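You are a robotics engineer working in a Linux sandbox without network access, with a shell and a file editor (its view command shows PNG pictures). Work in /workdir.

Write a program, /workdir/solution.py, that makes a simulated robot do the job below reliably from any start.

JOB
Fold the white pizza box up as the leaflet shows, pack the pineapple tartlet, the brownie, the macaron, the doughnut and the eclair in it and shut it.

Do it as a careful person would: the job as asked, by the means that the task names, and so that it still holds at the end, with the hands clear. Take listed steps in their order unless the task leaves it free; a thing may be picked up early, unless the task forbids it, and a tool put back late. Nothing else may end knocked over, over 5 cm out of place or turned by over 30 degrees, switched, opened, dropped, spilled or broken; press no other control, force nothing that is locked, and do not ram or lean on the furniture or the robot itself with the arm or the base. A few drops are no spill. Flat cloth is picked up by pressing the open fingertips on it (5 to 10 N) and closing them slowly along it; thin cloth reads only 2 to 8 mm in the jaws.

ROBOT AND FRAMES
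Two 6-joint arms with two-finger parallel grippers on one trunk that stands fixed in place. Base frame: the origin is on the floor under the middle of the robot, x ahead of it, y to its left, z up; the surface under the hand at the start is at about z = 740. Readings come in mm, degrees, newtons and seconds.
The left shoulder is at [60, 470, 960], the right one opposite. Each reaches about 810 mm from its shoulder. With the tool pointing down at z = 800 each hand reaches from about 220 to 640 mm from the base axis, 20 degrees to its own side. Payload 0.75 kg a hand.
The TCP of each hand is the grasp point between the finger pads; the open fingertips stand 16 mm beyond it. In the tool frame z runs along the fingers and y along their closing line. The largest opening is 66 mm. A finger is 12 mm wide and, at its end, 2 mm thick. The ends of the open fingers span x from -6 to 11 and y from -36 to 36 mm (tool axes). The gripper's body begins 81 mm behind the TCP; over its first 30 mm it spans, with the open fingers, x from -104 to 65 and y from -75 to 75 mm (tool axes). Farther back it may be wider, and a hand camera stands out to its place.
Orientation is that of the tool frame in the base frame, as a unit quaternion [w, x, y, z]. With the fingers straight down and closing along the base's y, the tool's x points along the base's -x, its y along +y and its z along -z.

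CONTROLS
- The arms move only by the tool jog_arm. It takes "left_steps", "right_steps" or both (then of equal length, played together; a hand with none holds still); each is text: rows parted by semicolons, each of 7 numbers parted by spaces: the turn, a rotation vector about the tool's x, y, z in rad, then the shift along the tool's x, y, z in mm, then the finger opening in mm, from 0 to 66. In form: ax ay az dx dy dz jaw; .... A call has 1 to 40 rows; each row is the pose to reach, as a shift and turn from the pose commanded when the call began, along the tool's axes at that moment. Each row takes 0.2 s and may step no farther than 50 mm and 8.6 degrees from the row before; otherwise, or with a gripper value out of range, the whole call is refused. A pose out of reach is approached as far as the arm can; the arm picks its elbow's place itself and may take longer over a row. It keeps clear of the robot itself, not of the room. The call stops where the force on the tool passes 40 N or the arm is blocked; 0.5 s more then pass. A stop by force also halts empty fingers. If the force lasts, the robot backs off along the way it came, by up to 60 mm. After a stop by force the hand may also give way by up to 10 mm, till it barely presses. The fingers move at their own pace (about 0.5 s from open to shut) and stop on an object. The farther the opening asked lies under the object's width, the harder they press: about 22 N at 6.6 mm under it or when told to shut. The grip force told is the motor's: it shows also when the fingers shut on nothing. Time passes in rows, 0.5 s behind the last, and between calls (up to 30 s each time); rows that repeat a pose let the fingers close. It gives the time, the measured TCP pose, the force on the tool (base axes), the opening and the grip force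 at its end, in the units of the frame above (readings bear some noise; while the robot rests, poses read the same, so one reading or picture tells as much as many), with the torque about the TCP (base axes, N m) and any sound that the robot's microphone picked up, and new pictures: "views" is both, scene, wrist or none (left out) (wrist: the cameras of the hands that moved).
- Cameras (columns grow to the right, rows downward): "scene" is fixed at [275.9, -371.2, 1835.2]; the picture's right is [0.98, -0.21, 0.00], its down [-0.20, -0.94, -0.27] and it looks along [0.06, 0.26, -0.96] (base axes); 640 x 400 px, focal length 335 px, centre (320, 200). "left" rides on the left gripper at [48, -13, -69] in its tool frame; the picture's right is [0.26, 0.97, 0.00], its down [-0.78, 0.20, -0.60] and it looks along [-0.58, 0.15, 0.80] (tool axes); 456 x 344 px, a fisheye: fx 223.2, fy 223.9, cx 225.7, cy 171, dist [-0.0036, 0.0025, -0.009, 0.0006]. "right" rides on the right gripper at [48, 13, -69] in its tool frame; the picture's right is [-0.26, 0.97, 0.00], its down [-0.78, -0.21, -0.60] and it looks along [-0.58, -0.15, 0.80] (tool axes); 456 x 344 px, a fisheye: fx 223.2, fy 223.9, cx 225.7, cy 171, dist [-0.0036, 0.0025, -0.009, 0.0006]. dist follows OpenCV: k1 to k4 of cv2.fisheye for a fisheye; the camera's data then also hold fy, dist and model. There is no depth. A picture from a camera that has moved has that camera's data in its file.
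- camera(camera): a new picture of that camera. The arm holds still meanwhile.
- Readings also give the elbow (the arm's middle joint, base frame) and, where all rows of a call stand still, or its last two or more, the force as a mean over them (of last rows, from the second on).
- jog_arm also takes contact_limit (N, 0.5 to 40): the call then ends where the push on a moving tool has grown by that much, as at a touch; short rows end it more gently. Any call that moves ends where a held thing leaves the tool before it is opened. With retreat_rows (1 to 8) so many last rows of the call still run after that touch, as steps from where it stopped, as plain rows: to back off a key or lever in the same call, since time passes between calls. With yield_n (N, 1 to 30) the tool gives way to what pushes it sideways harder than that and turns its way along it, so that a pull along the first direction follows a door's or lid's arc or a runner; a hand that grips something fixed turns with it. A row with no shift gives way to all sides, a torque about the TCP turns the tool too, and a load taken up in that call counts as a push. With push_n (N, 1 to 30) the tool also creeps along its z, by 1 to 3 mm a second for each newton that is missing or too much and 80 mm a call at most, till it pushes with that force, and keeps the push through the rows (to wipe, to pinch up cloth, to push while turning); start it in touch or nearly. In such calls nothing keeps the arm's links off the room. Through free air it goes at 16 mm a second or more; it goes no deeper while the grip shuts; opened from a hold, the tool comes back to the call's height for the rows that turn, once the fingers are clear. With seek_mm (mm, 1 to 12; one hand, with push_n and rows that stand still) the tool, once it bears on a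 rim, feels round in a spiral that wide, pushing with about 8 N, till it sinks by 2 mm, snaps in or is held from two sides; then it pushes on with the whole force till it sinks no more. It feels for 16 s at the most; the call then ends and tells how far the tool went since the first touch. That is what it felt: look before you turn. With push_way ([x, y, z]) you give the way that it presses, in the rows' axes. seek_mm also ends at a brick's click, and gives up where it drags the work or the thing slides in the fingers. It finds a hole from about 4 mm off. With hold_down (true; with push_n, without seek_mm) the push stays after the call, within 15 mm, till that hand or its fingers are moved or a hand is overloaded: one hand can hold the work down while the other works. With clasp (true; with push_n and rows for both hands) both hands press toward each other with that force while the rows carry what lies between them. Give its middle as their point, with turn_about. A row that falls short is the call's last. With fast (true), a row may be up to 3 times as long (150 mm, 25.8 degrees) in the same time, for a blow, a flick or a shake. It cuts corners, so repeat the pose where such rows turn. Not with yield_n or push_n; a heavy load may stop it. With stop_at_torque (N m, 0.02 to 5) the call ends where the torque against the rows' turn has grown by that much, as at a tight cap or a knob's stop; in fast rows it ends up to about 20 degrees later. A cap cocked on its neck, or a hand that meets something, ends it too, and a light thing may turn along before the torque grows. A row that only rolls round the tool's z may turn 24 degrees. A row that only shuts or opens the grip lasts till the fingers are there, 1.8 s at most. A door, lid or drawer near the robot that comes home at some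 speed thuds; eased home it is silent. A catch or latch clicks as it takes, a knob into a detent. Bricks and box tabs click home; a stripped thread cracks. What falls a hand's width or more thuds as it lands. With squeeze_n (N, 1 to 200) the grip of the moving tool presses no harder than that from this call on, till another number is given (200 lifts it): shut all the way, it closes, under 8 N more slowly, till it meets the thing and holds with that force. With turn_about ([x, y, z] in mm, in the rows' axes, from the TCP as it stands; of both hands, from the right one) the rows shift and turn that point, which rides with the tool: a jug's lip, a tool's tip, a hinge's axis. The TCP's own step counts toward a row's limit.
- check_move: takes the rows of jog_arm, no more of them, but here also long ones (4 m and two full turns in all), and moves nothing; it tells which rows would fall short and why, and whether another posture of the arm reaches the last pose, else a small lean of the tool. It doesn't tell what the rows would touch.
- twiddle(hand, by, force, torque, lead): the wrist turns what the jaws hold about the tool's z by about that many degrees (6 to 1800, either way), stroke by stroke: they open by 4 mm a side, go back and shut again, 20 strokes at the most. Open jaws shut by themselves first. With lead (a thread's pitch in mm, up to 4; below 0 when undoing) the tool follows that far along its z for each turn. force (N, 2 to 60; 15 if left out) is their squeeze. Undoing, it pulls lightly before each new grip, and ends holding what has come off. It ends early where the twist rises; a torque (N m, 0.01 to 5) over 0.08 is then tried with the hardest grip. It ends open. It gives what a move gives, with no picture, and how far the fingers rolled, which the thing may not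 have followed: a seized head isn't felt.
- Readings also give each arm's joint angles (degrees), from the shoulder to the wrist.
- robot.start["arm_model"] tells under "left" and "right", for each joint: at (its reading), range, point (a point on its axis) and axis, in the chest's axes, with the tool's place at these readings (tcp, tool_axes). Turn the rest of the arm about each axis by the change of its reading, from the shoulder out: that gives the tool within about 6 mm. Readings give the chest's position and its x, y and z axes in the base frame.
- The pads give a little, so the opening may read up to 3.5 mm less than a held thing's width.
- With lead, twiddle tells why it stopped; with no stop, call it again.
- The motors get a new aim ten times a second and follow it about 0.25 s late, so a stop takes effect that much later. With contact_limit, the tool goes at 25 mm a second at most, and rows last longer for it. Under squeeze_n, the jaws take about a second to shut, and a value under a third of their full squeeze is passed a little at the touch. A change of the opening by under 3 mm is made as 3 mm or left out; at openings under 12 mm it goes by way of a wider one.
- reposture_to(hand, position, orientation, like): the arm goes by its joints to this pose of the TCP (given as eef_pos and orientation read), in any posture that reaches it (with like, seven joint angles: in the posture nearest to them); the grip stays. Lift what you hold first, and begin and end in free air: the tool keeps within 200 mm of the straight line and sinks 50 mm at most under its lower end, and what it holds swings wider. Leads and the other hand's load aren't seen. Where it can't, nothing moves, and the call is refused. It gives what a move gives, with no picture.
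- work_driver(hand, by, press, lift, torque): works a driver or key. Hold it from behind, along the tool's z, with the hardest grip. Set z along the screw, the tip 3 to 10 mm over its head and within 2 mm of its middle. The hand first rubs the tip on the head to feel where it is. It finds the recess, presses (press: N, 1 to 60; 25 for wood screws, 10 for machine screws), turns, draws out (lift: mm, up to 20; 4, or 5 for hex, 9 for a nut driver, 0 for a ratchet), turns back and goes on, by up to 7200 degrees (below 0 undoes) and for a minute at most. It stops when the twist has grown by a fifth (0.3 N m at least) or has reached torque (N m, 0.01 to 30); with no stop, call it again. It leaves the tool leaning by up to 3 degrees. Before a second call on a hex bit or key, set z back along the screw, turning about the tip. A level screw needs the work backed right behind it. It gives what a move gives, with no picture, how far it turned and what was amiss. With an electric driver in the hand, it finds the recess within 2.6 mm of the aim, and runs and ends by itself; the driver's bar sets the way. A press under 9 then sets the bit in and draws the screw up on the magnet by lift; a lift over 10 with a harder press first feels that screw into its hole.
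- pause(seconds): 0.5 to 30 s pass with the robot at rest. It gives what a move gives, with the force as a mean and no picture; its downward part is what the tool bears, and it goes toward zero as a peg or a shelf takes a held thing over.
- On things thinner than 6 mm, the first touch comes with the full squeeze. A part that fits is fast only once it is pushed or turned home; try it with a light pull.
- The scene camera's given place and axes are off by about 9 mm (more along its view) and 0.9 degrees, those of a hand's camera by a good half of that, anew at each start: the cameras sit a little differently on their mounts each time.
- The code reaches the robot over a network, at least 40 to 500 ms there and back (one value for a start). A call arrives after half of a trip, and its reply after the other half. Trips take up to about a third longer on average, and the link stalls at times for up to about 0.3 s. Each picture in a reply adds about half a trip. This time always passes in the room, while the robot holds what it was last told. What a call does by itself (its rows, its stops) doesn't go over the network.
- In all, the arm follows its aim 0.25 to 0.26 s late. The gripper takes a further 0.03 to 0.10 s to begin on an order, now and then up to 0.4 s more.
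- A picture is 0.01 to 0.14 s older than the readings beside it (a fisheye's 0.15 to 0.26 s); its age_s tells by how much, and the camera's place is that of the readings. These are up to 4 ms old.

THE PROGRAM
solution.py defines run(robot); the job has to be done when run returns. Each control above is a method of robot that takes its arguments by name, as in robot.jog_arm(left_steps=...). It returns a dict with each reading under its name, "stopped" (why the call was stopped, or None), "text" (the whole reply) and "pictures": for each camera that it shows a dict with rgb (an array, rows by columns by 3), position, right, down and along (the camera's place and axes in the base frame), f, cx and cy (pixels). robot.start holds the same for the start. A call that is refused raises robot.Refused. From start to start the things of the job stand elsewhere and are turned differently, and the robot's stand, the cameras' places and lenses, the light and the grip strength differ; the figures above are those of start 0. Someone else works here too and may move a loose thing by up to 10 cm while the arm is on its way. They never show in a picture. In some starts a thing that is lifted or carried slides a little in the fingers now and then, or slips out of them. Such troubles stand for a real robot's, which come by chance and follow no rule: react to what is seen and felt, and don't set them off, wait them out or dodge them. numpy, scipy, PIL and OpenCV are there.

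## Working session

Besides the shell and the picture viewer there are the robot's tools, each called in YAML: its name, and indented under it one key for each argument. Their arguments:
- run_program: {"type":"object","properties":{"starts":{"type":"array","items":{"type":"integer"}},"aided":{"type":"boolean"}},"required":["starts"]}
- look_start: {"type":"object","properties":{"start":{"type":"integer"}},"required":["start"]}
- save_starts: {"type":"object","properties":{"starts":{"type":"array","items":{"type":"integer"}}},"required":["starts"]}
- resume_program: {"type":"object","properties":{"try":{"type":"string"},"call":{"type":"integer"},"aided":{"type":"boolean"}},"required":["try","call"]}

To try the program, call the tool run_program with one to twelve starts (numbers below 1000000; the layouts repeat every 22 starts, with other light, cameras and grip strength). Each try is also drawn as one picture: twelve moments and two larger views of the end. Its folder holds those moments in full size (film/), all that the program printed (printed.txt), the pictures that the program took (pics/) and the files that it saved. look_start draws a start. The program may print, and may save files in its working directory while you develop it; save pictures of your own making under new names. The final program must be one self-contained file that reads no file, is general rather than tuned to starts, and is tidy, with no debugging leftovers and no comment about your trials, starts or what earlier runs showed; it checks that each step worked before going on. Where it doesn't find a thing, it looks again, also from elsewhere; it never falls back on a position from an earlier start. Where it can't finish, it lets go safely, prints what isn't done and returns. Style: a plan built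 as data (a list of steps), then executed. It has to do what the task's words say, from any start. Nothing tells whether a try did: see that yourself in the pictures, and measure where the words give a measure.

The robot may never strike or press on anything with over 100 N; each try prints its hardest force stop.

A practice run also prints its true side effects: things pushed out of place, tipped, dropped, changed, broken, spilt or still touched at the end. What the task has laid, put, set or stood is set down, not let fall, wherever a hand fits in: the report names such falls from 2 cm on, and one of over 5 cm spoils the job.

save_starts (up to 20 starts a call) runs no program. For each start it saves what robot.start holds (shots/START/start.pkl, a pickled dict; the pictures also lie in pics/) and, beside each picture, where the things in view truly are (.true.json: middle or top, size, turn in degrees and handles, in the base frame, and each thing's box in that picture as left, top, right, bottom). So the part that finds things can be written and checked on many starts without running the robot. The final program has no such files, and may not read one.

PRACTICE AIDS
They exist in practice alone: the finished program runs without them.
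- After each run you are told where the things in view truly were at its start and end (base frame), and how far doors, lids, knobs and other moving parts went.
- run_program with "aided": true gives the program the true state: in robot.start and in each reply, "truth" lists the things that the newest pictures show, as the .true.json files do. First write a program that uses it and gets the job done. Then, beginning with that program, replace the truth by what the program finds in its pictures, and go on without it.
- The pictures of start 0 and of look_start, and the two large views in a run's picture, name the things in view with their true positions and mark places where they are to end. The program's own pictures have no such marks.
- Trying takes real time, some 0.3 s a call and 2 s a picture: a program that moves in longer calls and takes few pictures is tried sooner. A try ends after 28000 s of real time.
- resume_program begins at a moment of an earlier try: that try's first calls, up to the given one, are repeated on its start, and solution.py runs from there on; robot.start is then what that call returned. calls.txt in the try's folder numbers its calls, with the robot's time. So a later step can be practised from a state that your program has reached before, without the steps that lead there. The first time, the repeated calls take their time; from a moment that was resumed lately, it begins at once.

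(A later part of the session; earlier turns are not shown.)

```bash
cd /workdir; cat core/a_geometry.py core/b_box.py
```

```text
"""Folds the pizza box, packs the five pastries in it and shuts it. The job is the list PLAN at the end.

Lengths are in mm, angles in degrees, forces in N. The box's own frame has its origin on the table under the middle
of the base, with u across the box and v toward its front wall. Panels on the side of +u end in F (far from the
robot), those on the side of -u in N (near). A hinge's angle is 0 while the blank lies flat.
"""
import re
from collections import Counter, namedtuple
import cv2
import numpy as np
from scipy import ndimage
from scipy.spatial import ConvexHull
from scipy.spatial.transform import Rotation
'## Geometry'
HANDS=('left','right')
UP=np.array([0,0,1.])
class Trouble(Exception):
    """A step cannot go on as planned."""
class Stopped(Trouble):
    """A move ended early."""
def sin(angle): return np.sin(np.radians(angle))
def cos(angle): return np.cos(np.radians(angle))
def bearing(v): return np.degrees(np.arctan2(v[1],v[0]))
def wrapped(angle,period=360): return (angle+period/2)%period-period/2
def length(v): return np.linalg.norm(v,axis=-1)
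def unit(v): return np.asarray(v,float)/(length(v)[...,None]+1e-12)
def rx(a): return np.array([[1,0,0],[0,cos(a),-sin(a)],[0,sin(a),cos(a)]])
def ry(a): return np.array([[cos(a),0,sin(a)],[0,1,0],[-sin(a),0,cos(a)]])
def rz(a): return np.array([[cos(a),-sin(a),0],[sin(a),cos(a),0],[0,0,1]])
def rotvec(R): return Rotation.from_matrix(R).as_rotvec()
def rotmat(radians): return Rotation.from_rotvec(radians).as_matrix()
def turn_between(A,B): return np.degrees(length(rotvec(A.T@B)))
def aimed(heading,tilt,roll=0.):
    """Tool axes: fingers tilted from straight down toward the heading. At roll 0 the camera is on the underside."""
    return rz(heading)@ry(-tilt)@np.diag([-1.,1,-1])@rz(roll)
'## The arms as mechanisms'
FLANGE=np.array([[0,0,1.],[0,1,0],[-1,0,0]])
UPPER_ARM,FOREARM,WRIST_TO_TCP,ELBOW_CRANK=305.94,300.,199.8,11.31
JOINT_RANGES=np.array([[-173,173],[-102,68],[27,176],[-173,173],[12,124],[-173,173.]])
JOINT_STIFFNESS=np.array([2.7,4.6,4.6,1.8,6.,1.])
SHOULDER={'left':np.array([60,470.,960]),'right':np.array([60,-470.,960])}
JOINT_SIGNS={'left':np.array([-1,1,1,-1,1,-1.]),'right':np.ones(6)}
def linkage(side,q):
    """The TCP, the tool's axes, and a point and the direction of each joint's axis."""
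    q=np.asarray(q)*JOINT_SIGNS[side]; shoulder,waist=SHOULDER[side],rz(q[0])
    elbow=shoulder+waist@ry(q[1]+ELBOW_CRANK)@[0,0,UPPER_ARM]
    forearm=waist@ry(q[1]+q[2]-90); wrist=elbow+forearm@[FOREARM,0,0]
    rolled=forearm@rx(q[3]); bent=rolled@ry(q[4]); R=bent@rx(q[5])@FLANGE
    axes=np.array([UP,waist[:,1],waist[:,1],forearm[:,0],rolled[:,1],bent[:,0]])*JOINT_SIGNS[side][:,None]
    return wrist+R[:,2]*WRIST_TO_TCP,R,np.array([shoulder,shoulder,elbow,wrist,wrist,wrist]),axes
def forward(side,q): return linkage(side,q)[:2]
def jacobian(side,q):
    tcp,_,points,axes=linkage(side,q)
    return np.vstack([np.cross(axes,tcp-points).T,axes.T])
def inverse(side,tcp,R):
    """The joint angles for a pose of the tool, elbow up, or None if it is out of reach."""
    d=tcp-R[:,2]*WRIST_TO_TCP-SHOULDER[side]; level=length(d[:2])
    c=(UPPER_ARM**2+d@d-FOREARM**2)/(2*UPPER_ARM*length(d))
    if abs(c)>=1: return None
    lean=np.degrees(np.arctan2(level,d[2])-np.arccos(c))
    dip=bearing([level-UPPER_ARM*sin(lean),UPPER_ARM*cos(lean)-d[2]])
    M=(rz(bearing(d))@ry(dip)).T@R@FLANGE.T
    wrist=[bearing([-M[2,0],M[1,0]]),np.degrees(np.arccos(np.clip(M[0,0],-1,1))),bearing([M[0,2],M[0,1]])]
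    return np.array([bearing(d),lean-ELBOW_CRANK,dip+90-lean+ELBOW_CRANK,*wrist])*JOINT_SIGNS[side]
def joint_readings(side,reply):
    """The six joint angles, refined by the finer reading of the TCP."""
    q=np.delete(reply[side+'_joint angles'],2)
    miss=np.array(reply[side+'_eef_pos'])-forward(side,q)[0]
    return q+np.degrees(np.linalg.lstsq(jacobian(side,q)[:3],miss,rcond=None)[0])
def joint_play(side,q):
    """How far each joint sags from its command, and how far friction makes it trail."""
    _,R,points,axes=linkage(side,q); shoulder,elbow,wrist=points[1:4]
    masses=[(.8,shoulder+(elbow-shoulder)*.68),(.79,elbow+(wrist-elbow)*.37),(.42,wrist-(wrist-elbow)*.17),(.865,wrist+R[:,2]*101.6)]
    load=sum(axes[1]@np.cross((centre-shoulder)/1000,-9.81*mass*UP) for mass,centre in masses)
    return np.array([0,.13+.16*load,.17,0,.08,0]),np.array([.13,.67+.06*load,.37,.14,.22,.17])
'## The box'
TABLE,CARD=740.,2.8
HALF_WIDTH,HALF_DEPTH,RIM=101.6,106.6,53.8
INNER_CREASE,INNER_END,LID_END,LID_HALF_WIDTH=164.4,213.1,-361.3,97.
Panel=namedtuple('Panel','parent pivot axis outline cut')
def blank():
    """The panels of the flat blank. An outline starts with the crease; cut numbers its free edges."""
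    panels={}
    def add(name,parent,out,outline,cut):
        outline=np.c_[outline,np.zeros(len(outline))]
        panels[name]=Panel(parent,(outline[0]+outline[1])/2,np.cross([*out,0.],UP),outline,cut)
    def strip(name,parent,first,last,cut=()):
        outline=[(-first[0],first[1]),first,last,(-last[0],last[1])]
        add(name,parent,(0,np.sign(last[1])),outline,cut)
    strip('base',None,(HALF_WIDTH,-HALF_DEPTH),(HALF_WIDTH,HALF_DEPTH))
    strip('front','base',(HALF_WIDTH,HALF_DEPTH),(HALF_WIDTH,157.6),(1,3))
    strip('top','front',(98.5,157.6),(98.5,INNER_CREASE))
    strip('inner','top',(98.5,INNER_CREASE),(96.4,INNER_END),(1,2,3))
    strip('back','base',(HALF_WIDTH,-HALF_DEPTH),(HALF_WIDTH,-157.7),(1,3))
    strip('lid','back',(LID_HALF_WIDTH,-157.7),(LID_HALF_WIDTH,LID_END))
    strip('lip','lid',(93,LID_END),(81,-405),(1,2,3))
    wall=np.array([(HALF_WIDTH,-103.3),(HALF_WIDTH,103.3),(152.8,103.3),(152.8,-103.3)])
    front_ear=np.array([(103.5,103.3),(150.9,103.3),(150.9,143),(141.6,162.9),(103.5,162.9)])
    back_ear=np.array([(103.5,-103.3),(151.2,-103.3),(151.2,-141.5),(142,-161.2),(103.5,-161.2)])
    wing=np.array([(97,-355.5),(97,-162),(113,-171),(129,-188.5),(140.8,-212),(140.8,-338.5)])
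    for end,sign in (('N',-1),('F',1)):
        add('side'+end,'base',(sign,0),wall*[sign,1],(2,))
        add('frontEar'+end,'side'+end,(0,1),front_ear*[sign,1],(1,2,3,4))
        add('backEar'+end,'side'+end,(0,-1),back_ear*[sign,1],(1,2,3,4))
        add('wing'+end,'lid',(sign,0),wing*[sign,1],(1,2,3,4,5))
    return panels
PANELS=blank()
NAMES=list(PANELS)
HINGES=NAMES[1:]
def borders(outline):
    """The edges of a convex outline as start, end and outward direction."""
    ends=np.roll(outline,-1,0); out=unit(np.cross(ends-outline,UP))
    return outline,ends,out*np.sign(((outline-outline.mean(0))*out).sum(1))[:,None]
BORDERS={name:borders(panel.outline) for name,panel in PANELS.items()}
def outside(name,points):
    """How far points, in the blank's coordinates, lie outside a panel's outline."""
    starts,_,out=BORDERS[name]
    return (points@out.T-(starts*out).sum(1)).max(-1)
def frames(pose,angles):
    """Rotation and shift of each panel, from the flat blank's coordinates to the base frame."""
    placed={'base':(rz(pose[2]),np.array([pose[0],pose[1],TABLE+CARD/2]))}
    for name in HINGES:
        panel=PANELS[name]; R,shift=placed[panel.parent]; fold=rotmat(panel.axis*np.radians(angles[name]))
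        placed[name]=(R@fold,shift+R@(panel.pivot-fold@panel.pivot))
    return placed
def outlines(pose,angles): return [PANELS[name].outline@R.T+shift for name,(R,shift) in frames(pose,angles).items()]
def sprung(angle):
    """Where a crease comes to rest after it was bent this far."""
    return max(0.,.6*angle-8.5)
'## Solid shapes'
def block(xs,ys,zs): return np.array([(x,y,z) for x in xs for y in ys for z in zs],float)
class Solid:
    """A convex body: its faces, and points along its edges."""
    def __init__(s,corners,step=6.):
        hull=ConvexHull(corners); s.faces=np.unique(hull.equations.round(5),axis=0)
        on_face=np.abs(corners@s.faces[:,:3].T+s.faces[:,3])<.02
        edges=[corners[[i,j]] for i in hull.vertices for j in hull.vertices if i<j and (on_face[i]&on_face[j]).sum()>1]
        s.points=np.vstack([np.linspace(a,b,2+int(length(a-b)/step)) for a,b in edges])
        s.middle=corners.mean(0); s.size=length(corners-s.middle).max()
Placed=namedtuple('Placed','solid R shift')
def gap(these,those,most):
    """The least distance between two lists of placed solids, up to most."""
    for a in these:
        for b in those:
            apart=length(a.R@a.solid.middle+a.shift-b.R@b.solid.middle-b.shift)
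            if apart<a.solid.size+b.solid.size+most:
                for one,other in ((a,b),(b,a)):
                    points=(one.solid.points@one.R.T+one.shift-other.shift)@other.R
                    most=min(most,(points@other.solid.faces[:,:3].T+other.solid.faces[:,3]).max(1).min())
    return most
FINGER=np.vstack([block((-1.8,7.8),(0,2.4),(15.6,)),block((-22,20),(5.5,27),(-42,)),block((-22,20),(8,38),(-81,))])
FINGERS={1:Solid(FINGER,3.),-1:Solid(FINGER*[1,-1,1],3.)}
PALM=[Solid(block((-28,28),(-75,75),(-112,-81))),Solid(block((-34,34),(-34,34),(-225,-112)),12.),Solid(block((-112,-30),(-23,23),(-140,-96))),Solid(block((28,65),(-28,28),(-100,-60)))]
def finger_solids(way,which=(1,-1)): return [Placed(FINGERS[k],way.R,way.tcp+way.R[:,1]*k*way.jaw/2) for k in which]
def palm_solids(way): return [Placed(solid,way.R,way.tcp) for solid in PALM]
SLABS={name:Solid(np.vstack([panel.outline+UP*CARD/2,panel.outline-UP*CARD/2]),4.) for name,panel in PANELS.items()}
def box_solids(pose,angles): return [Placed(SLABS[name],*frame) for name,frame in frames(pose,angles).items()]
```

```bash
cd /workdir; cat core/c_vision.py core/d_world.py
```

```text
'## Pictures'
class Picture:
    """A picture with its camera. The columns of R are the picture's right, its down and the view's direction."""
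    def __init__(s,data):
        s.rgb=data['rgb']; s.eye=np.array(data['position'],float)
        s.R=Rotation.from_matrix(np.array([data['right'],data['down'],data['along']]).T).as_matrix()
        s.focal=np.array([data['f'],data.get('fy',data['f'])]); s.centre=np.array([data['cx'],data['cy']])
        s.fisheye=data.get('model')=='fisheye'; s.dist=np.array(data.get('dist',[0,0,0,0]),float)
        rgb=s.rgb.astype(np.float32)
        s.light=cv2.GaussianBlur(np.log(.75*rgb[...,0]+.25*rgb[...,2]+8),(0,0),.7)
        s.green=np.log(cv2.GaussianBlur(rgb,(0,0),1.)+4)@np.float32([-.65,1,-.35])
        value=cv2.GaussianBlur(rgb.max(2),(0,0),1.)
        dark=cv2.morphologyEx(np.uint8(value<.36*np.percentile(value,90)),cv2.MORPH_OPEN,np.ones((5,5),np.uint8))
        dark[:2]=dark[-2:]=dark[:,:2]=dark[:,-2:]=1
        s.clear=cv2.distanceTransform(1-dark,cv2.DIST_L2,3)
    def placed(s,eye,R):
        other=Picture.__new__(Picture); other.__dict__.update(s.__dict__,eye=eye,R=R)
        return other
    def moved(s,change): return s.placed(s.eye+change[:3],rotmat(np.radians(change[3:]))@s.R)
    def stretch(s,angle):
        a=np.minimum(angle,1.3)**2
        return 1+a*(s.dist[0]+a*(s.dist[1]+a*(s.dist[2]+a*s.dist[3])))
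    def project(s,points):
        X=(np.asarray(points,float)-s.eye)@s.R
        if not s.fisheye: return X[...,:2]/np.maximum(X[...,2:],1e-3)*s.focal+s.centre
        angle=np.arctan2(length(X[...,:2]),X[...,2])[...,None]
        return unit(X[...,:2])*angle*s.stretch(angle)*s.focal+s.centre
    def rays(s,pixels):
        m=(np.asarray(pixels,float)-s.centre)/s.focal; radius=length(m)[...,None]
        angle=radius/s.stretch(radius/s.stretch(radius)) if s.fisheye else np.arctan(radius)
        return np.concatenate([unit(m)*np.sin(angle),np.cos(angle)],-1)@s.R.T
    def ground(s,pixels,z):
        """Where the pixels' rays come down to the height z."""
        rays=s.rays(pixels)
        return s.eye+rays*np.clip((z-s.eye[2])/np.minimum(rays[...,2:],-1e-3),0,3000)
def sample(image,pixels):
    flat=np.float32(pixels).reshape(len(pixels),-1,2)
    return cv2.remap(image,flat[...,0],flat[...,1],cv2.INTER_LINEAR).reshape(pixels.shape[:-1]+image.shape[2:])
'## Finding the box by its silhouette on the greenish table'
CELL=5.
WORK_AREA,WORK_MIDDLE=np.array([[210.,-700],[690,330]]),(420.,-100)
def card_map(picture,points):
    """For points on the table: 1 where the picture shows card, -1 where it shows table, 0 where it cannot tell."""
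    pixels=picture.project(points); green=sample(picture.green,pixels)
    seen=(sample(picture.clear,pixels)>2)&(points[...,:2]>WORK_AREA[0]).all(-1)&(points[...,:2]<WORK_AREA[1]).all(-1)
    if seen.sum()<500: return np.zeros(seen.shape,np.float32)
    levels=np.clip((green-np.median(green[seen]))*1600+128,0,255)
    parting,_=cv2.threshold(np.uint8(levels[seen]),0,255,cv2.THRESH_OTSU)
    return np.float32(np.clip((parting-levels)/20,-1,1)*seen)
def stencil(picture,pose,angles,corner,size):
    """What card_map should give for a box that stands so, stressed along the silhouette's edge."""
    shape=np.zeros(size,np.uint8)
    for outline in outlines(pose,angles):
        spread=(picture.eye[2]-TABLE)/np.maximum(picture.eye[2]-outline[:,2:],40)
        shadow=picture.eye[:2]+(outline[:,:2]-picture.eye[:2])*spread
        cv2.fillConvexPoly(shape,np.int32((shadow-corner)/CELL*16),1,shift=4)
    disc=cv2.getStructuringElement(cv2.MORPH_ELLIPSE,(9,9))
    return np.float32(2.*shape-cv2.dilate(shape,disc)-.85*cv2.erode(shape,disc))
def search(pictures,pose,angles,span,swing):
    """The pose, within span and swing of the given one, at which the box's silhouette fits the pictures best."""
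    cells=int(span/CELL); size=np.array([190,140]); corner=pose[:2]-[350,560]
    rows,columns=np.mgrid[-cells:size[0]+cells,-cells:size[1]+cells]
    points=np.stack([corner[0]+CELL*columns,corner[1]+CELL*rows,np.full(rows.shape,TABLE)],-1)
    maps=[card_map(picture,points) for picture in pictures]; found=[]
    for turn in np.arange(-swing,swing+1,2.5):
        stencils=[stencil(picture,pose+[0,0,turn],angles,corner,size) for picture in pictures]
        votes=sum(cv2.matchTemplate(m,t,cv2.TM_CCORR) for m,t in zip(maps,stencils))
        _,best,_,(column,row)=cv2.minMaxLoc(votes)
        found.append((best,(column-cells)*CELL,(row-cells)*CELL,turn))
    return pose+max(found)[1:]
'## Fitting the box to the edges in pictures'
CUT,CREASE,SLOT,SLIT=range(4)
Marks=namedtuple('Marks','panel at half out kind')
def blank_marks():
    """Short pieces of the blank's cut edges, creases, slots and slits."""
    marks=[]
    def line(name,a,b,out,kind,step=14.):
        a,b=np.array(a,float),np.array(b,float); count=max(1,round(length(b-a)/step))
        for k in range(count): marks.append((NAMES.index(name),a+(b-a)*(k+.5)/count,(b-a)/count/2,out,kind))
    for name,panel in PANELS.items():
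        for i,(a,b,out) in enumerate(zip(*BORDERS[name])):
            if i in panel.cut: line(name,a,b,out,CUT)
            elif i==0 and name not in ('base','top','inner'): line(name,a,b,out,CREASE,20.)
    marks[:]=[m for m in marks if not (NAMES[m[0]] in ('inner','front') and 35<abs(m[1][0])<78)]
    for k in (-1,1):
        line('inner',(k*42,216.1,0),(k*71,216.1,0),(0,1.,0),CUT)
        line('base',(k*39,100,0),(k*74,100,0),(0,1.,0),SLOT,12.)
        line('front',(k*102.5,110,0),(k*102.5,155,0),(1.,0,0),SLIT)
        line('back',(k*102.5,-110,0),(k*102.5,-155,0),(1.,0,0),SLIT)
    return Marks(*map(np.array,zip(*marks)))
MARKS=blank_marks()
def carries(hinge,name): return name is not None and (name==hinge or carries(hinge,PANELS[name].parent))
CARRIED=np.array([[carries(hinge,name) for hinge in HINGES] for name in NAMES])
def hidden(placed,eye,points,own,grow=1.5,slack=4.):
    """Which of the points lie behind a panel other than their own, seen from eye."""
    behind=np.zeros(len(points),bool)
    for k,(name,(R,shift)) in enumerate(placed.items()):
        start,ends=R.T@(eye-shift),(points-shift)@R; part=start[2]/(start[2]-ends[:,2]+1e-9)
        through=(part>0)&((1-part)*length(ends-start)>slack)&(np.abs(ends[:,2])>CARD/2+.3)&(own!=k)
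        behind|=through&(outside(name,start+(ends-start)*part[:,None])<grow)
    return behind
def visible_marks(picture,placed,angles):
    """The marks that the picture should show, with their places and directions in it."""
    R,shift=(np.array(part)[MARKS.panel] for part in zip(*placed.values()))
    eye=np.einsum('nji,nj->ni',R,picture.eye-shift)-MARKS.at
    face,rim=np.sign(eye[:,2]),np.sign((eye*MARKS.out).sum(1))
    fold=np.array([abs(angles.get(name,0.)) for name in NAMES])[MARKS.panel]; bent=(MARKS.kind==CREASE)&(fold>25)
    at=MARKS.at+UP*(CARD/2*np.where(MARKS.kind==CUT,-face*rim,face))[:,None]
    at-=MARKS.out*(bent*face*CARD/2*np.tan(np.radians(np.minimum(fold,90)/2)))[:,None]
    def placing(points): return np.einsum('nij,nj->ni',R,points)+shift
    points=placing(at); pixels=picture.project(points)
    half=(picture.project(placing(at+MARKS.half))-picture.project(placing(at-MARKS.half)))/2
    normal=unit(half[:,::-1]*[1,-1]); scale=((picture.project(placing(at+MARKS.out))-pixels)*normal).sum(1)
    normal*=np.sign(scale)[:,None]
    shown=((points-picture.eye)@picture.R[:,2]>15)&(length(half)>1.2)&(sample(picture.clear,pixels)>3.5)
    shown&=np.abs(eye[:,2])>.12*length(eye)
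    shown&=(MARKS.kind!=SLIT)|((fold<5)&(np.where(MARKS.at[:,0]>0,angles['sideF'],angles['sideN'])<30))
    shown[shown]=~hidden(placed,picture.eye,points[shown],MARKS.panel[shown])
    on_card=hidden(placed,picture.eye,picture.ground(pixels+normal*5,TABLE-5),MARKS.panel,0,0)
    shown&=(MARKS.kind!=CUT)|~on_card|(points[:,2]>TABLE+7)
    marks=dict(panel=MARKS.panel,kind=MARKS.kind,point=points,pixel=pixels,half=half,normal=normal,scale=np.abs(scale),line=(MARKS.kind!=CUT)&~bent,on_table=(MARKS.kind==CUT)&~on_card)
    return {key:value[shown] for key,value in marks.items()}
def find_edges(picture,marks,reach):
    """Adds to the marks the offsets and scores of the five best edges within reach (pixels) across each."""
    pad=7; across=np.arange(-reach-pad,reach+pad+1.)[:,None,None]; along=np.linspace(-.85,.85,7)[:,None]
    grid=marks['pixel'][:,None,None]+marks['normal'][:,None,None]*across+marks['half'][:,None,None]*along
    light,green=sample(picture.light,grid).mean(2),sample(picture.green,grid).mean(2)
    free=ndimage.minimum_filter1d(sample(picture.clear,grid).min(2),3,axis=1)>=3.5
    step=3*np.abs(ndimage.gaussian_filter1d(light,1.,axis=1,order=1))
    to_table=np.clip(ndimage.gaussian_filter1d(green,2.,axis=1,order=1)/.006,0,1)
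    outline=to_table*np.minimum(step,.3)+np.clip(9*ndimage.gaussian_filter1d(green,1.2,axis=1,order=1),0,.2)
    widths=np.clip(marks['scale']*1.6,1,3).round(); ridge=np.zeros_like(light)
    for width in (1,2,3): ridge[widths==width]=3*width**2*ndimage.gaussian_filter1d(light[widths==width],width,axis=1,order=2)
    score=np.where(marks['on_table'][:,None],np.maximum(outline,np.minimum(.3*step,.06)),step)
    score=np.where(marks['line'][:,None],ridge*np.where(marks['kind']==CREASE,3.,.7)[:,None],score)
    before,middle,after=(score[:,pad+k:score.shape[1]-pad+k] for k in (-1,0,1))
    peaks=middle*((middle>=before)&(middle>after)&(middle>.035)&free[:,pad:-pad])
    best=np.argsort(-peaks,axis=1)[:,:5]
    before,middle,after,peaks=(np.take_along_axis(a,best,1) for a in (before,middle,after,peaks))
    marks['offset']=best-reach+np.clip(.5*(before-after)/(before-2*middle+after-1e-9),-.5,.5)
    marks['score']=np.minimum(peaks,.25)/.25
    marks['trust']=np.where(marks['kind']==CREASE,.5,1.)*free[:,pad+reach]
def slopes(picture,placed,marks):
    """How far the marks move across themselves in the picture with each number of the camera, and of the box."""
    points=marks['point']
    G=np.array([((picture.project(points+.05*e)-marks['pixel'])*marks['normal']).sum(1)/.05 for e in np.eye(3)]).T
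    def about(pivot): return np.radians(np.cross(points-pivot,G))
    hinges=[about(placed[n][0]@PANELS[n].pivot+placed[n][1])@placed[n][0]@PANELS[n].axis for n in HINGES]
    box=np.c_[G[:,:2],about(placed['base'][1])[:,2],np.array(hinges).T*CARRIED[marks['panel']]]
    return np.c_[-G,-about(picture.eye)],box
def gather(pictures,y,reach):
    """The marks of all pictures for y: six numbers that move each camera, the box's pose and its hinges' angles."""
    first=6*len(pictures); angles=dict(zip(HINGES,y[first+3:])); placed=frames(y[first:first+3],angles); found=[]
    for k,picture in enumerate(pictures):
        picture=picture.moved(y[6*k:6*k+6]); marks=visible_marks(picture,placed,angles)
        if len(marks['kind']):
            find_edges(picture,marks,reach); marks['J']=np.zeros((len(marks['kind']),len(y)))
            marks['J'][:,6*k:6*k+6],marks['J'][:,first:]=slopes(picture,placed,marks)
            found.append(marks)
    return {key:np.concatenate([marks[key] for marks in found]) for key in found[0]} if found else None
def guesses(marks,covariance,keep,beam=100,noise=1.8):
    """Pairs marks with edges one after the other, following the likeliest pairings. Gives a few unlike changes."""
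    variances,axes=np.linalg.eigh(covariance); root=axes*np.sqrt(np.maximum(variances,0))
    _,sizes,modes=np.linalg.svd(marks['J']@root,full_matrices=False); root=root@modes[sizes>.3][:14].T
    J=marks['J']@root; means,doubts,gains=np.zeros((1,J.shape[1])),np.eye(J.shape[1])[None],np.zeros(1)
    for i in np.random.default_rng(0).permutation(len(J))[:140]:
        pull=doubts@J[i]; spread=(pull@J[i]+noise**2)[:,None]; miss=marks['offset'][i]-(means@J[i])[:,None]
        gain=np.log(14*marks['score'][i]*marks['trust'][i]+1e-9)-.5*miss**2/spread-.5*np.log(spread/noise**2)
        gain=np.c_[gain,np.zeros(len(gain))]
        gain[(spread<(1.6*noise)**2)&(gain<gain.max(1,keepdims=True))]=-1e9
        total=(gains[:,None]+gain).ravel(); best=np.argsort(-total)[:beam]; best=best[total[best]>total[best[0]]-25]
        old,edge=np.divmod(best,gain.shape[1]); K=pull[old]/spread[old]*(edge<miss.shape[1])[:,None]
        means=means[old]+K*miss[old,np.minimum(edge,miss.shape[1]-1)][:,None]
        doubts,gains=doubts[old]-K[:,:,None]*pull[old][:,None,:],total[best]
    unlike=[]
    for mean in means:
        if len(unlike)<keep and all(np.percentile(np.abs(J@(mean-other)),90)>4 for other in unlike): unlike.append(mean)
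    return [root@mean for mean in unlike]
Fit=namedtuple('Fit','merit share y covariance marks')
def refine(pictures,expected,information,y):
    """Robust least squares from y. The fit's share is the part of the marks that found their edge."""
    for reach in (8,5,3):
        marks=gather(pictures,y,reach)
        if not marks: return None
        J,change=marks['J'],np.zeros(len(y))
        for sigma in np.geomspace(reach*.5,max(reach*.2,.8),5):
            likeness=marks['score']*np.exp(-.5*((marks['offset']-(J@change)[:,None])/sigma)**2)
            parts=likeness/(likeness.sum(1,keepdims=True)+.12); found=parts.sum(1)
            weight=marks['trust']/max(sigma,1.2)**2; H=J.T@(J*(weight*found)[:,None])+information
            change=np.linalg.solve(H,J.T@(weight*(parts*marks['offset']).sum(1))-information@(y-expected))
        y=y+change
    marks['found']=found
    merit=2*(found-.3)@marks['trust']-.5*(y-expected)@information@(y-expected)
    return Fit(merit,found@marks['trust']/(marks['trust'].sum()+1),y,np.linalg.inv(H),marks)
def adjust(pictures,expected,covariance):
    """Fits the cameras' places, the box's pose and its hinges to the pictures, starting from what is expected."""
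    spread=np.sqrt(np.diag(covariance)); starts,narrowing,fits=[expected],np.ones(len(expected)),[]
    for i in range(-len(HINGES),0):
        if spread[i]>12:
            narrowing[i]=9/spread[i]
            starts+=[expected+np.eye(len(expected))[i]*d*k for d in np.arange(16,2.5*spread[i],16) for k in (-1,1)]
    near,information=covariance*np.outer(narrowing,narrowing),np.linalg.inv(covariance)
    for y in starts:
        marks=gather(pictures,y,3)
        if marks:
            reach=3*np.percentile(np.sqrt(((marks['J']@near)*marks['J']).sum(1)),85)
            marks=gather(pictures,y,int(np.clip(reach,6,60)))
            fits+=[refine(pictures,expected,information,y+d) for d in guesses(marks,near,3 if len(starts)==1 else 2)]
    return max(filter(None,fits),key=lambda fit:fit.merit,default=None)
def finger_marks(width):
    """Points on the fingers' outline as the hand's camera sees it, with their tangents and a point inside."""
    lines=[((7.89,2.43,15.56),(.206,.423,-1),np.linspace(4,38,8)),((-1.75,.17,15.37),(-.357,.098,-1),np.linspace(4,45,8)),((7.89,.17,15.56),(-9.64,0,-.2),np.linspace(.25,.75,3))]
    one=np.array([[np.add(a,np.multiply(t,b))+[0,width/2,0],b,[2,width/2+3,0]] for a,b,ts in lines for t in ts])
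    return np.concatenate([one,one*[1,-1,1]]).transpose(1,0,2)
'## What is known'
Shot=namedtuple('Shot','camera picture q')
class World:
    """The errors of the arms and cameras, and the state of the box, as one mean x with its covariance P.

    An arm has six joint offsets, a shift of its foot, and a shift and a turn of its camera on the hand.
    """
    PARTS={'left':np.arange(15),'right':np.arange(15,30),'scene':np.arange(30,36)}
    BOX=np.arange(36,39+len(HINGES))
    def __init__(s,start):
        arm=[1,.7,.7,2.5,2.5,2.5]+[4,4,3]+[5,5,5,.5,.5,.5]
        s.P=np.diag(np.array(arm+arm+[7,7,10,.7,.7,.7]+[20,20,5]+[.3]*len(HINGES))**2.); s.x=np.zeros(len(s.P))
        s.mounts={}
        for side in HANDS:
            picture=Picture(start['pictures'][side]); tcp,R=forward(side,joint_readings(side,start))
            s.mounts[side]=(R.T@(picture.eye-tcp),R.T@picture.R)
    @property
    def pose(s): return s.x[s.BOX[:3]]
    @property
    def angles(s): return dict(zip(HINGES,s.x[s.BOX[3:]]))
    def reset(s,i,value,spread):
        s.x[i]=value; s.P[i,:]=s.P[:,i]=0; s.P[i,i]=spread**2
    def expect(s,spread,**angles):
        for name,angle in angles.items(): s.reset(s.BOX[3+HINGES.index(name)],angle,spread)
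    def expect_pose(s,pose,mm,degrees):
        for i,value,spread in zip(s.BOX,pose,(mm,mm,degrees)): s.reset(i,value,spread)
    def loosen(s,mm,degrees):
        s.P[s.BOX[:3],s.BOX[:3]]+=np.square([mm,mm,degrees])
    def tool(s,side,q,x=None):
        """Where the tool truly is at these readings."""
        errors=(s.x if x is None else x)[s.PARTS[side]]; tcp,R=forward(side,q+errors[:6])
        return tcp+errors[6:9],R
    def readings(s,side,tcp,R):
        """The joint readings at which the tool is truly there, or None."""
        errors=s.x[s.PARTS[side]]; q=inverse(side,tcp-errors[6:9],R)
        return None if q is None else q-errors[:6]
    def view(s,shot,x=None):
        """The shot's picture with the camera where it truly was."""
        errors=(s.x if x is None else x)[s.PARTS[shot.camera]]
        if shot.camera=='scene': return shot.picture.moved(errors)
        tcp,R=s.tool(shot.camera,shot.q,x); on_hand=shot.picture.placed(*s.mounts[shot.camera]).moved(errors[9:])
        return on_hand.placed(tcp+R@on_hand.eye,R@on_hand.R)
    def learn(s,A,before,change,after):
        """Takes in that A x has moved by change, and that its covariance went from before to after."""
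        K=s.P@A.T@np.linalg.inv(before); P=s.P-K@(before-after)@K.T
        s.x,s.P=s.x+K@change,(P+P.T)/2
    def see_fingers(s,shot,width):
        """Finds where the camera sits on the hand from the outline of the fingers."""
        picture=shot.picture.placed(*s.mounts[shot.camera]); grey=np.float32(picture.rgb).mean(2)
        index=s.PARTS[shot.camera][9:]; before=s.P[np.ix_(index,index)]; information=np.linalg.inv(before)
        points,tangents,inside=finger_marks(width); mount=s.x[index]
        for reach in (22,10,4,2):
            project=picture.moved(mount).project; pixels=project(points)
            normal=unit((project(points+.1*tangents)-pixels)[:,::-1]*[1,-1])
            normal*=np.sign(((pixels-project(inside))*normal).sum(1))[:,None]
            across=np.arange(-reach-4,reach+4.01,.25); profile=sample(grey,pixels[:,None]+normal[:,None]*across[:,None])
            rise=ndimage.gaussian_filter1d(profile,3,axis=1,order=1)[:,16:-16]
            rise*=profile[:,4:-28]<.45*np.percentile(grey,90)
            offset,change=across[16:-16][rise.argmax(1)],np.zeros(6)
            J=np.array([((picture.moved(mount+.02*e).project(points)-pixels)*normal).sum(1)/.02 for e in np.eye(6)]).T
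            for sigma in np.geomspace(reach,max(reach/5,.5),5):
                found=(rise.max(1)>2)/(1+((offset-J@change)/sigma)**2)**2; weight=found/max(sigma,1.)**2
                H=J.T@(J*weight[:,None])+information
                change=np.linalg.solve(H,J.T@(weight*offset)-information@(mount-s.x[index]))
            mount=mount+change
        if found.mean()>.5: s.learn(np.eye(len(s.x))[index],before,mount-s.x[index],np.linalg.inv(H))
    def fit(s,shots):
        """The best fit of the box to the shots, and the arguments with which learn takes it in."""
        pictures=[s.view(shot) for shot in shots]; first=6*len(shots)
        A=np.zeros((first+len(s.BOX),len(s.x))); A[first:,s.BOX]=np.eye(len(s.BOX))
        for k,(shot,picture) in enumerate(zip(shots,pictures)):
            for i in s.PARTS[shot.camera]:
                other=s.view(shot,s.x+.05*np.eye(len(s.x))[i])
                A[6*k:6*k+6,i]=np.r_[other.eye-picture.eye,np.degrees(rotvec(other.R@picture.R.T))]/.05
        before=A@s.P@A.T+np.diag(np.square(([.6]*3+[.15]*3)*len(shots)+[.01]*len(s.BOX)))
        expected=np.r_[np.zeros(first),s.x[s.BOX]]; fit=adjust(pictures,expected,before)
        return fit,fit and (A,before,fit.y-expected,fit.covariance)
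    def see(s,shots,otherwise=()):
        """Brings the knowledge in line with the shots. otherwise: other angles at which hinges may have ended up."""
        start,tried=(s.x,s.P),[]
        for angles in ({},*otherwise):
            s.x,s.P=start[0].copy(),start[1].copy(); s.expect(9.,**angles); fit,lesson=s.fit(shots)
            if fit and fit.share>.5: tried.append((fit.merit-4*bool(angles),s.x,s.P,lesson,fit))
        if not tried:
            s.x,s.P=start
            return None
        _,s.x,s.P,lesson,fit=max(tried,key=lambda t:t[0]); s.learn(*lesson)
        return fit
    def search(s,shots,span,swing,otherwise=()):
        """Like see, for a box that may be anywhere within span and swing."""
        start,pictures=(s.x.copy(),s.P.copy()),[s.view(shot) for shot in shots]
        rough=search(pictures,s.pose,s.angles,span,swing)
        s.expect_pose(search(pictures,rough,s.angles,25,5),12,4); fit=s.see(shots,otherwise)
        if not fit: s.x,s.P=start
        return fit
    def find(s,shots,otherwise=()):
        """Sees the box where it is expected or, if that fits poorly, wherever else it fits much better."""
        start=s.x.copy(),s.P.copy(); fit=s.see(shots,otherwise)
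        if fit and fit.share>.7: return fit
        near=s.x,s.P; s.x,s.P=start; elsewhere=s.search(shots,120,35,otherwise)
        if elsewhere and elsewhere.merit>(fit.merit if fit else 10)+15: return elsewhere
        s.x,s.P=near
        return fit
```

```bash
cd /workdir; cat core/e_motion.py
```

```text
'## Moving the arms'
ROW_TIME,MOST_ROWS,WIDEST=.2,40,66.
class Way:
    """A waypoint: at is the place of one fingertip (finger 1 or -1) or of the point between both (0).

    The hand exerts force there. With pinch the jaws are told to shut, and jaw is the width they should meet. rest
    counts rows of standing still. A free waypoint is reached by the joints, any other along a straight line.
    """
    def __init__(s,at,R,jaw=0.,finger=0,force=(0,0,0),pinch=False,speed=120.,rest=0,free=False):
        s.at,s.R,s.force=np.array(at,float),R,np.array(force,float)
        s.jaw,s.finger,s.pinch=jaw,finger,pinch
        s.speed,s.rest,s.free=speed,rest,free
    def but(s,**changes): return Way(**{**vars(s),'rest':0,'free':False,**changes})
    def plus(s,shift,**changes): return s.but(at=s.at+shift,**changes)
    def up(s,mm,**changes): return s.plus(UP*mm,**changes)
    def back(s,mm,**changes): return s.plus(-s.R[:,2]*mm,**changes)
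    @property
    def tip(s):
        """From the TCP to the fingertip."""
        return s.R@[3.,s.finger*(s.jaw/2+.5),15.6]
    @property
    def tcp(s): return s.at-s.tip
def blend(a,b,part):
    at,jaw,finger,force=(p+(q-p)*part for p,q in zip((a.at,a.jaw,a.finger,a.force),(b.at,b.jaw,b.finger,b.force)))
    return Way(at,a.R@rotmat(rotvec(a.R.T@b.R)*part),jaw,finger,force,b.pinch)
Row=namedtuple('Row','way goal aim')
class Arm:
    """One arm. A row's goal is the joint readings wanted; its aim lies so far beyond that the force results."""
    def __init__(s,rig,side):
        s.rig,s.side,s.world=rig,side,rig.world; s.read(rig.reply)
        s.command,s.trend,s.holding=s.q,np.zeros(6),None; s.slack,s.unsure=False,True
        s.row=Row(s.way_at(s.q,s.width,0),s.q,s.q)
    def read(s,reply): s.q,s.width=joint_readings(s.side,reply),reply[s.side+'_width']
    def way_at(s,q,jaw,finger,**more):
        way=Way(*s.world.tool(s.side,q),jaw,finger,**more)
        return way.plus(way.tip)
    @property
    def way(s):
        """The waypoint at which the hand was last told to be."""
        last=s.row.way
        return s.way_at(s.row.goal,last.jaw,last.finger,force=last.force,pinch=last.pinch)
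    @property
    def here(s):
        """Where the hand is."""
        return s.way_at(s.q,s.width,s.row.way.finger)
    def halt(s):
        s.row=Row(s.row.way.but(jaw=s.width,force=(0,0,0)),s.q,s.q); s.slack,s.holding=False,None
    def joints(s,way):
        """The joint readings for a waypoint, or None if it is out of reach."""
        q=s.world.readings(s.side,way.tcp,way.R)
        return q if q is not None and ((q>JOINT_RANGES[:,0])&(q<JOINT_RANGES[:,1])).all() else None
    def eased(s,way):
        """The waypoint, leaned about its fingertip as little as the arm's reach demands."""
        axis=np.cross(unit((way.at-SHOULDER[s.side])*[1,1,0]),UP)
        for lean in np.radians(np.arange(0,55,.5)):
            leaned=way.but(R=rotmat(axis*lean)@way.R,rest=way.rest,free=way.free); q=s.world.readings(s.side,leaned.tcp,leaned.R)
            if q is not None and q[2]>JOINT_RANGES[2,0]+2 and q[1]<JOINT_RANGES[1,1]-1: return leaned
        return way
    def leg(s,start,end,count):
        """So many rows from the row start to the waypoint end."""
        rows,last=[],s.joints(end)
        for part in np.arange(1,count+1)/count:
            way=blend(start.way,end,part)
            q=None if last is None else start.goal+(last-start.goal)*part if end.free else s.joints(way)
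            if q is None: raise Trouble(f'the {s.side} hand cannot reach {end.at.round()}')
            wrench=np.r_[way.force,np.cross(way.tip,way.force)]/1000
            rows.append(Row(way,q,q+jacobian(s.side,q).T@wrench/JOINT_STIFFNESS))
        return rows
    def rows_needed(s,start,end):
        a=start.way
        count=max(length(end.at-a.at)/end.speed/ROW_TIME,length(end.force-a.force)/2,abs(end.jaw-a.jaw)/25,1)
        while True:
            count=int(np.ceil(count)); poses=[forward(s.side,row.goal) for row in [start]+s.leg(start,end,count)]
            stride=max(max(length(p-q)/26,turn_between(A,B)/6.6) for (p,A),(q,B) in zip(poses,poses[1:]))
            if stride<=1: return count
            count*=stride
    def text(s,rows):
        """The rows as jog_arm takes them, with the joints' sag and friction made up for."""
        origin,axes=tcp,R=forward(s.side,s.command); lines=[]
        for row in rows:
            step=row.aim-s.row.aim; s.trend,s.row=np.where(np.abs(step)>.02,np.sign(step),s.trend),row
            sag,trail=joint_play(s.side,row.goal); wanted=row.aim-sag+trail*s.trend; far,turned=forward(s.side,wanted)
            s.command=s.command+(wanted-s.command)/max(length(far-tcp)/48,turn_between(R,turned)/8.3,1)
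            tcp,R=forward(s.side,s.command); jaw=0 if row.way.pinch else np.clip(row.way.jaw,0,WIDEST)
            lines.append(' '.join(f'{x:.5f}' for x in (*rotvec(axes.T@R),*(tcp-origin)@axes,jaw)))
        return '; '.join(lines)
    def sync(s):
        """Makes the commanded pose a known one."""
        command=s.q-joint_play(s.side,s.q)[0]; tcp,R=forward(s.side,command); x,y,z,w=Rotation.from_matrix(R).as_quat().tolist()
        s.halt(); s.rig.take(s.rig.robot.reposture_to(hand=s.side,position=tcp.tolist(),orientation=[w,x,y,z])); s.command,s.unsure=command,False
    def go(s,*ways,**options): return s.rig.move({s.side:ways},**options)
    def clearance(s,way,solids,most):
        return gap(finger_solids(way)+palm_solids(way),solids,most)
    def route(s,goal):
        """Waypoints up, across and down to the goal, clear of the box on the way across."""
        start,goal=s.way.but(force=(0,0,0),pinch=False),s.eased(goal); box=box_solids(s.world.pose,s.world.angles)
        for height in TABLE+np.array([72,100,130,165,200,240,280]):
            first,last=(s.eased(w.up(max(0,height-min(w.tcp[2]+w.but(finger=k).tip[2] for k in (-1,1))))) for w in (start,goal))
            last=last.but(force=(0,0,0),speed=160.,free=True); rows=s.leg(Row(first,s.joints(first) if s.joints(first) is not None else s.q,None),last,9)
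            if all(s.clearance(s.way_at(row.goal,row.way.jaw,0),box,12)>=12 for row in rows): break
        return [first,last,goal.but(rest=goal.rest)]
    def travel(s,goal):
        """Goes to a waypoint in free air, and makes sure of the commanded pose there if a stop has blurred it."""
        s.go(*s.route(goal))
        if s.unsure: s.sync(); s.go(goal.up(8),goal)
FOLDING_PLACE,PACKING_PLACE=np.array([412.,-88,0]),np.array([415.,12,0])
LOOKOUTS={'left':((-20,215,135),aimed(-90,5)),'right':((0,-280,135),aimed(90,5))}
Hold=namedtuple('Hold','side at R force')
class Rig:
    """The robot with what it knows. place is where the box is being worked on."""
    def __init__(s,robot):
        s.robot,s.reply,s.world=robot,robot.start,World(robot.start); s.place=FOLDING_PLACE
        s.clicks,s.stands=0,{}
        s.arms={side:Arm(s,side) for side in HANDS}; s.left,s.right=s.arms.values()
    def take(s,reply):
        s.reply=reply; s.clicks+=sum(line.count('click') for line in reply['text'].splitlines() if 'heard' in line)
        for arm in s.arms.values(): arm.read(reply)
    @property
    def axes(s): return rz(s.world.pose[2])
    def at(s,u,v,z,pose=None):
        """A point of the box's frame in the base frame."""
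        x,y,turn=s.world.pose if pose is None else pose
        return rz(turn)@[u,v,z]+[x,y,TABLE]
    def local(s,point): return (point-s.at(0,0,0))@s.axes
    def way(s,at,R,*more,**named):
        """A waypoint given in the box's frame."""
        return Way(s.at(*at),s.axes@R,*more,**named)
    def rows(s,paths):
        """The rows of the hands for their waypoints, which they reach together."""
        rows={side:[s.arms[side].row._replace(way=s.arms[side].way)] for side in paths}
        for ways in zip(*paths.values()):
            ends={side:s.arms[side].eased(way) for side,way in zip(paths,ways)}
            count=max(s.arms[side].rows_needed(rows[side][-1],end) for side,end in ends.items())
            for side,end in ends.items():
                rows[side]+=s.arms[side].leg(rows[side][-1],end,count); rows[side]+=rows[side][-1:]*max(way.rest for way in ways)
        return {side:them[1:] for side,them in rows.items()}
    def move(s,paths,slips=6,**options):
        """Moves the hands along their waypoints, going on so many times when card slips off a finger."""
        rows=s.rows(paths); total,done=max(map(len,rows.values())),0
        while done<total:
            for side,arm in s.arms.items():
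                if arm.slack: rows.setdefault(side,[arm.row]*total)
                arm.slack=False
            steps={side+'_steps':s.arms[side].text(them[done:done+MOST_ROWS]) for side,them in rows.items()}
            s.take(s.robot.jog_arm(views='none',**steps,**options)); stopped=s.reply['stopped']
            if not stopped and 'out of reach' not in s.reply['text']:
                done+=MOST_ROWS
                continue
            for side,arm in s.arms.items():
                if stopped or side in rows: arm.command=arm.q-joint_play(side,arm.q)[0]; arm.slack=arm.unsure=True
            if not (slips and stopped and 'left the tool' in stopped):
                for side in paths: s.arms[side].halt()
                raise Stopped(stopped or 'a row fell short')
            slips-=1; done+=int(re.search(r'row (\d+)',stopped)[1])-1
    def shot(s,camera):
        picture=Picture(s.robot.camera(camera=camera)['pictures'][camera])
        return Shot(camera,picture,s.arms[camera].q if camera in HANDS else None)
    def look(s,*cameras,otherwise=()):
        """Looks how the box stands, and makes sure that it has not been moved."""
        before=s.world.pose.copy(); s.world.loosen(2,.6)
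        if not s.world.find([s.shot(camera) for camera in cameras],otherwise): raise Trouble('the box is not to be seen')
        if length(s.world.pose[:2]-before[:2])>20 or abs(s.world.pose[2]-before[2])>8: raise Trouble('the box has moved')
    def release(s,arm):
        """Ends a hold, or any other force of the hand."""
        arm.holding=None
        if arm.way.force.any(): arm.go(arm.way.but(force=(0,0,0)))
    def park(s,*arms):
        """Takes the hands to their lookouts, high enough to be clear of the box."""
        for arm in arms:
            at,R=LOOKOUTS[arm.side]; way=Way(s.at(*at,s.place),R,WIDEST); box=box_solids(s.world.pose,s.world.angles)
            while arm.clearance(way,box,20)<20: way=way.up(20)
            s.release(arm)
            if length(arm.way.at-way.at)>5: arm.travel(way)
    def hold(s,hold):
        """Presses the box down with one hand, the other being out of the way."""
        arm=s.arms[hold.side]
        if arm.holding is not hold:
            s.park(s.left if arm is s.right else s.right); s.release(arm)
            arm.travel(s.way(hold.at,hold.R,WIDEST).up(70)); s.look(*HANDS); spot=s.way(hold.at,hold.R)
            arm.go(spot.up(70),spot.up(8),spot.but(speed=40),spot.but(force=-UP*hold.force)); arm.holding=hold
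    def survey(s):
        """Finds the box anew from both lookouts and the scene camera."""
        s.park(s.left,s.right); s.world.loosen(6,2)
        return s.world.find([s.shot(camera) for camera in (*HANDS,'scene')])
    def let_go(s):
        """Backs both hands out of wherever they are."""
        for arm in s.arms.values():
            s.release(arm); way=arm.here.but(jaw=min(WIDEST,arm.width+14*arm.way.pinch))
            arm.go(way.but(rest=2),way.back(55),squeeze_n=200)
```

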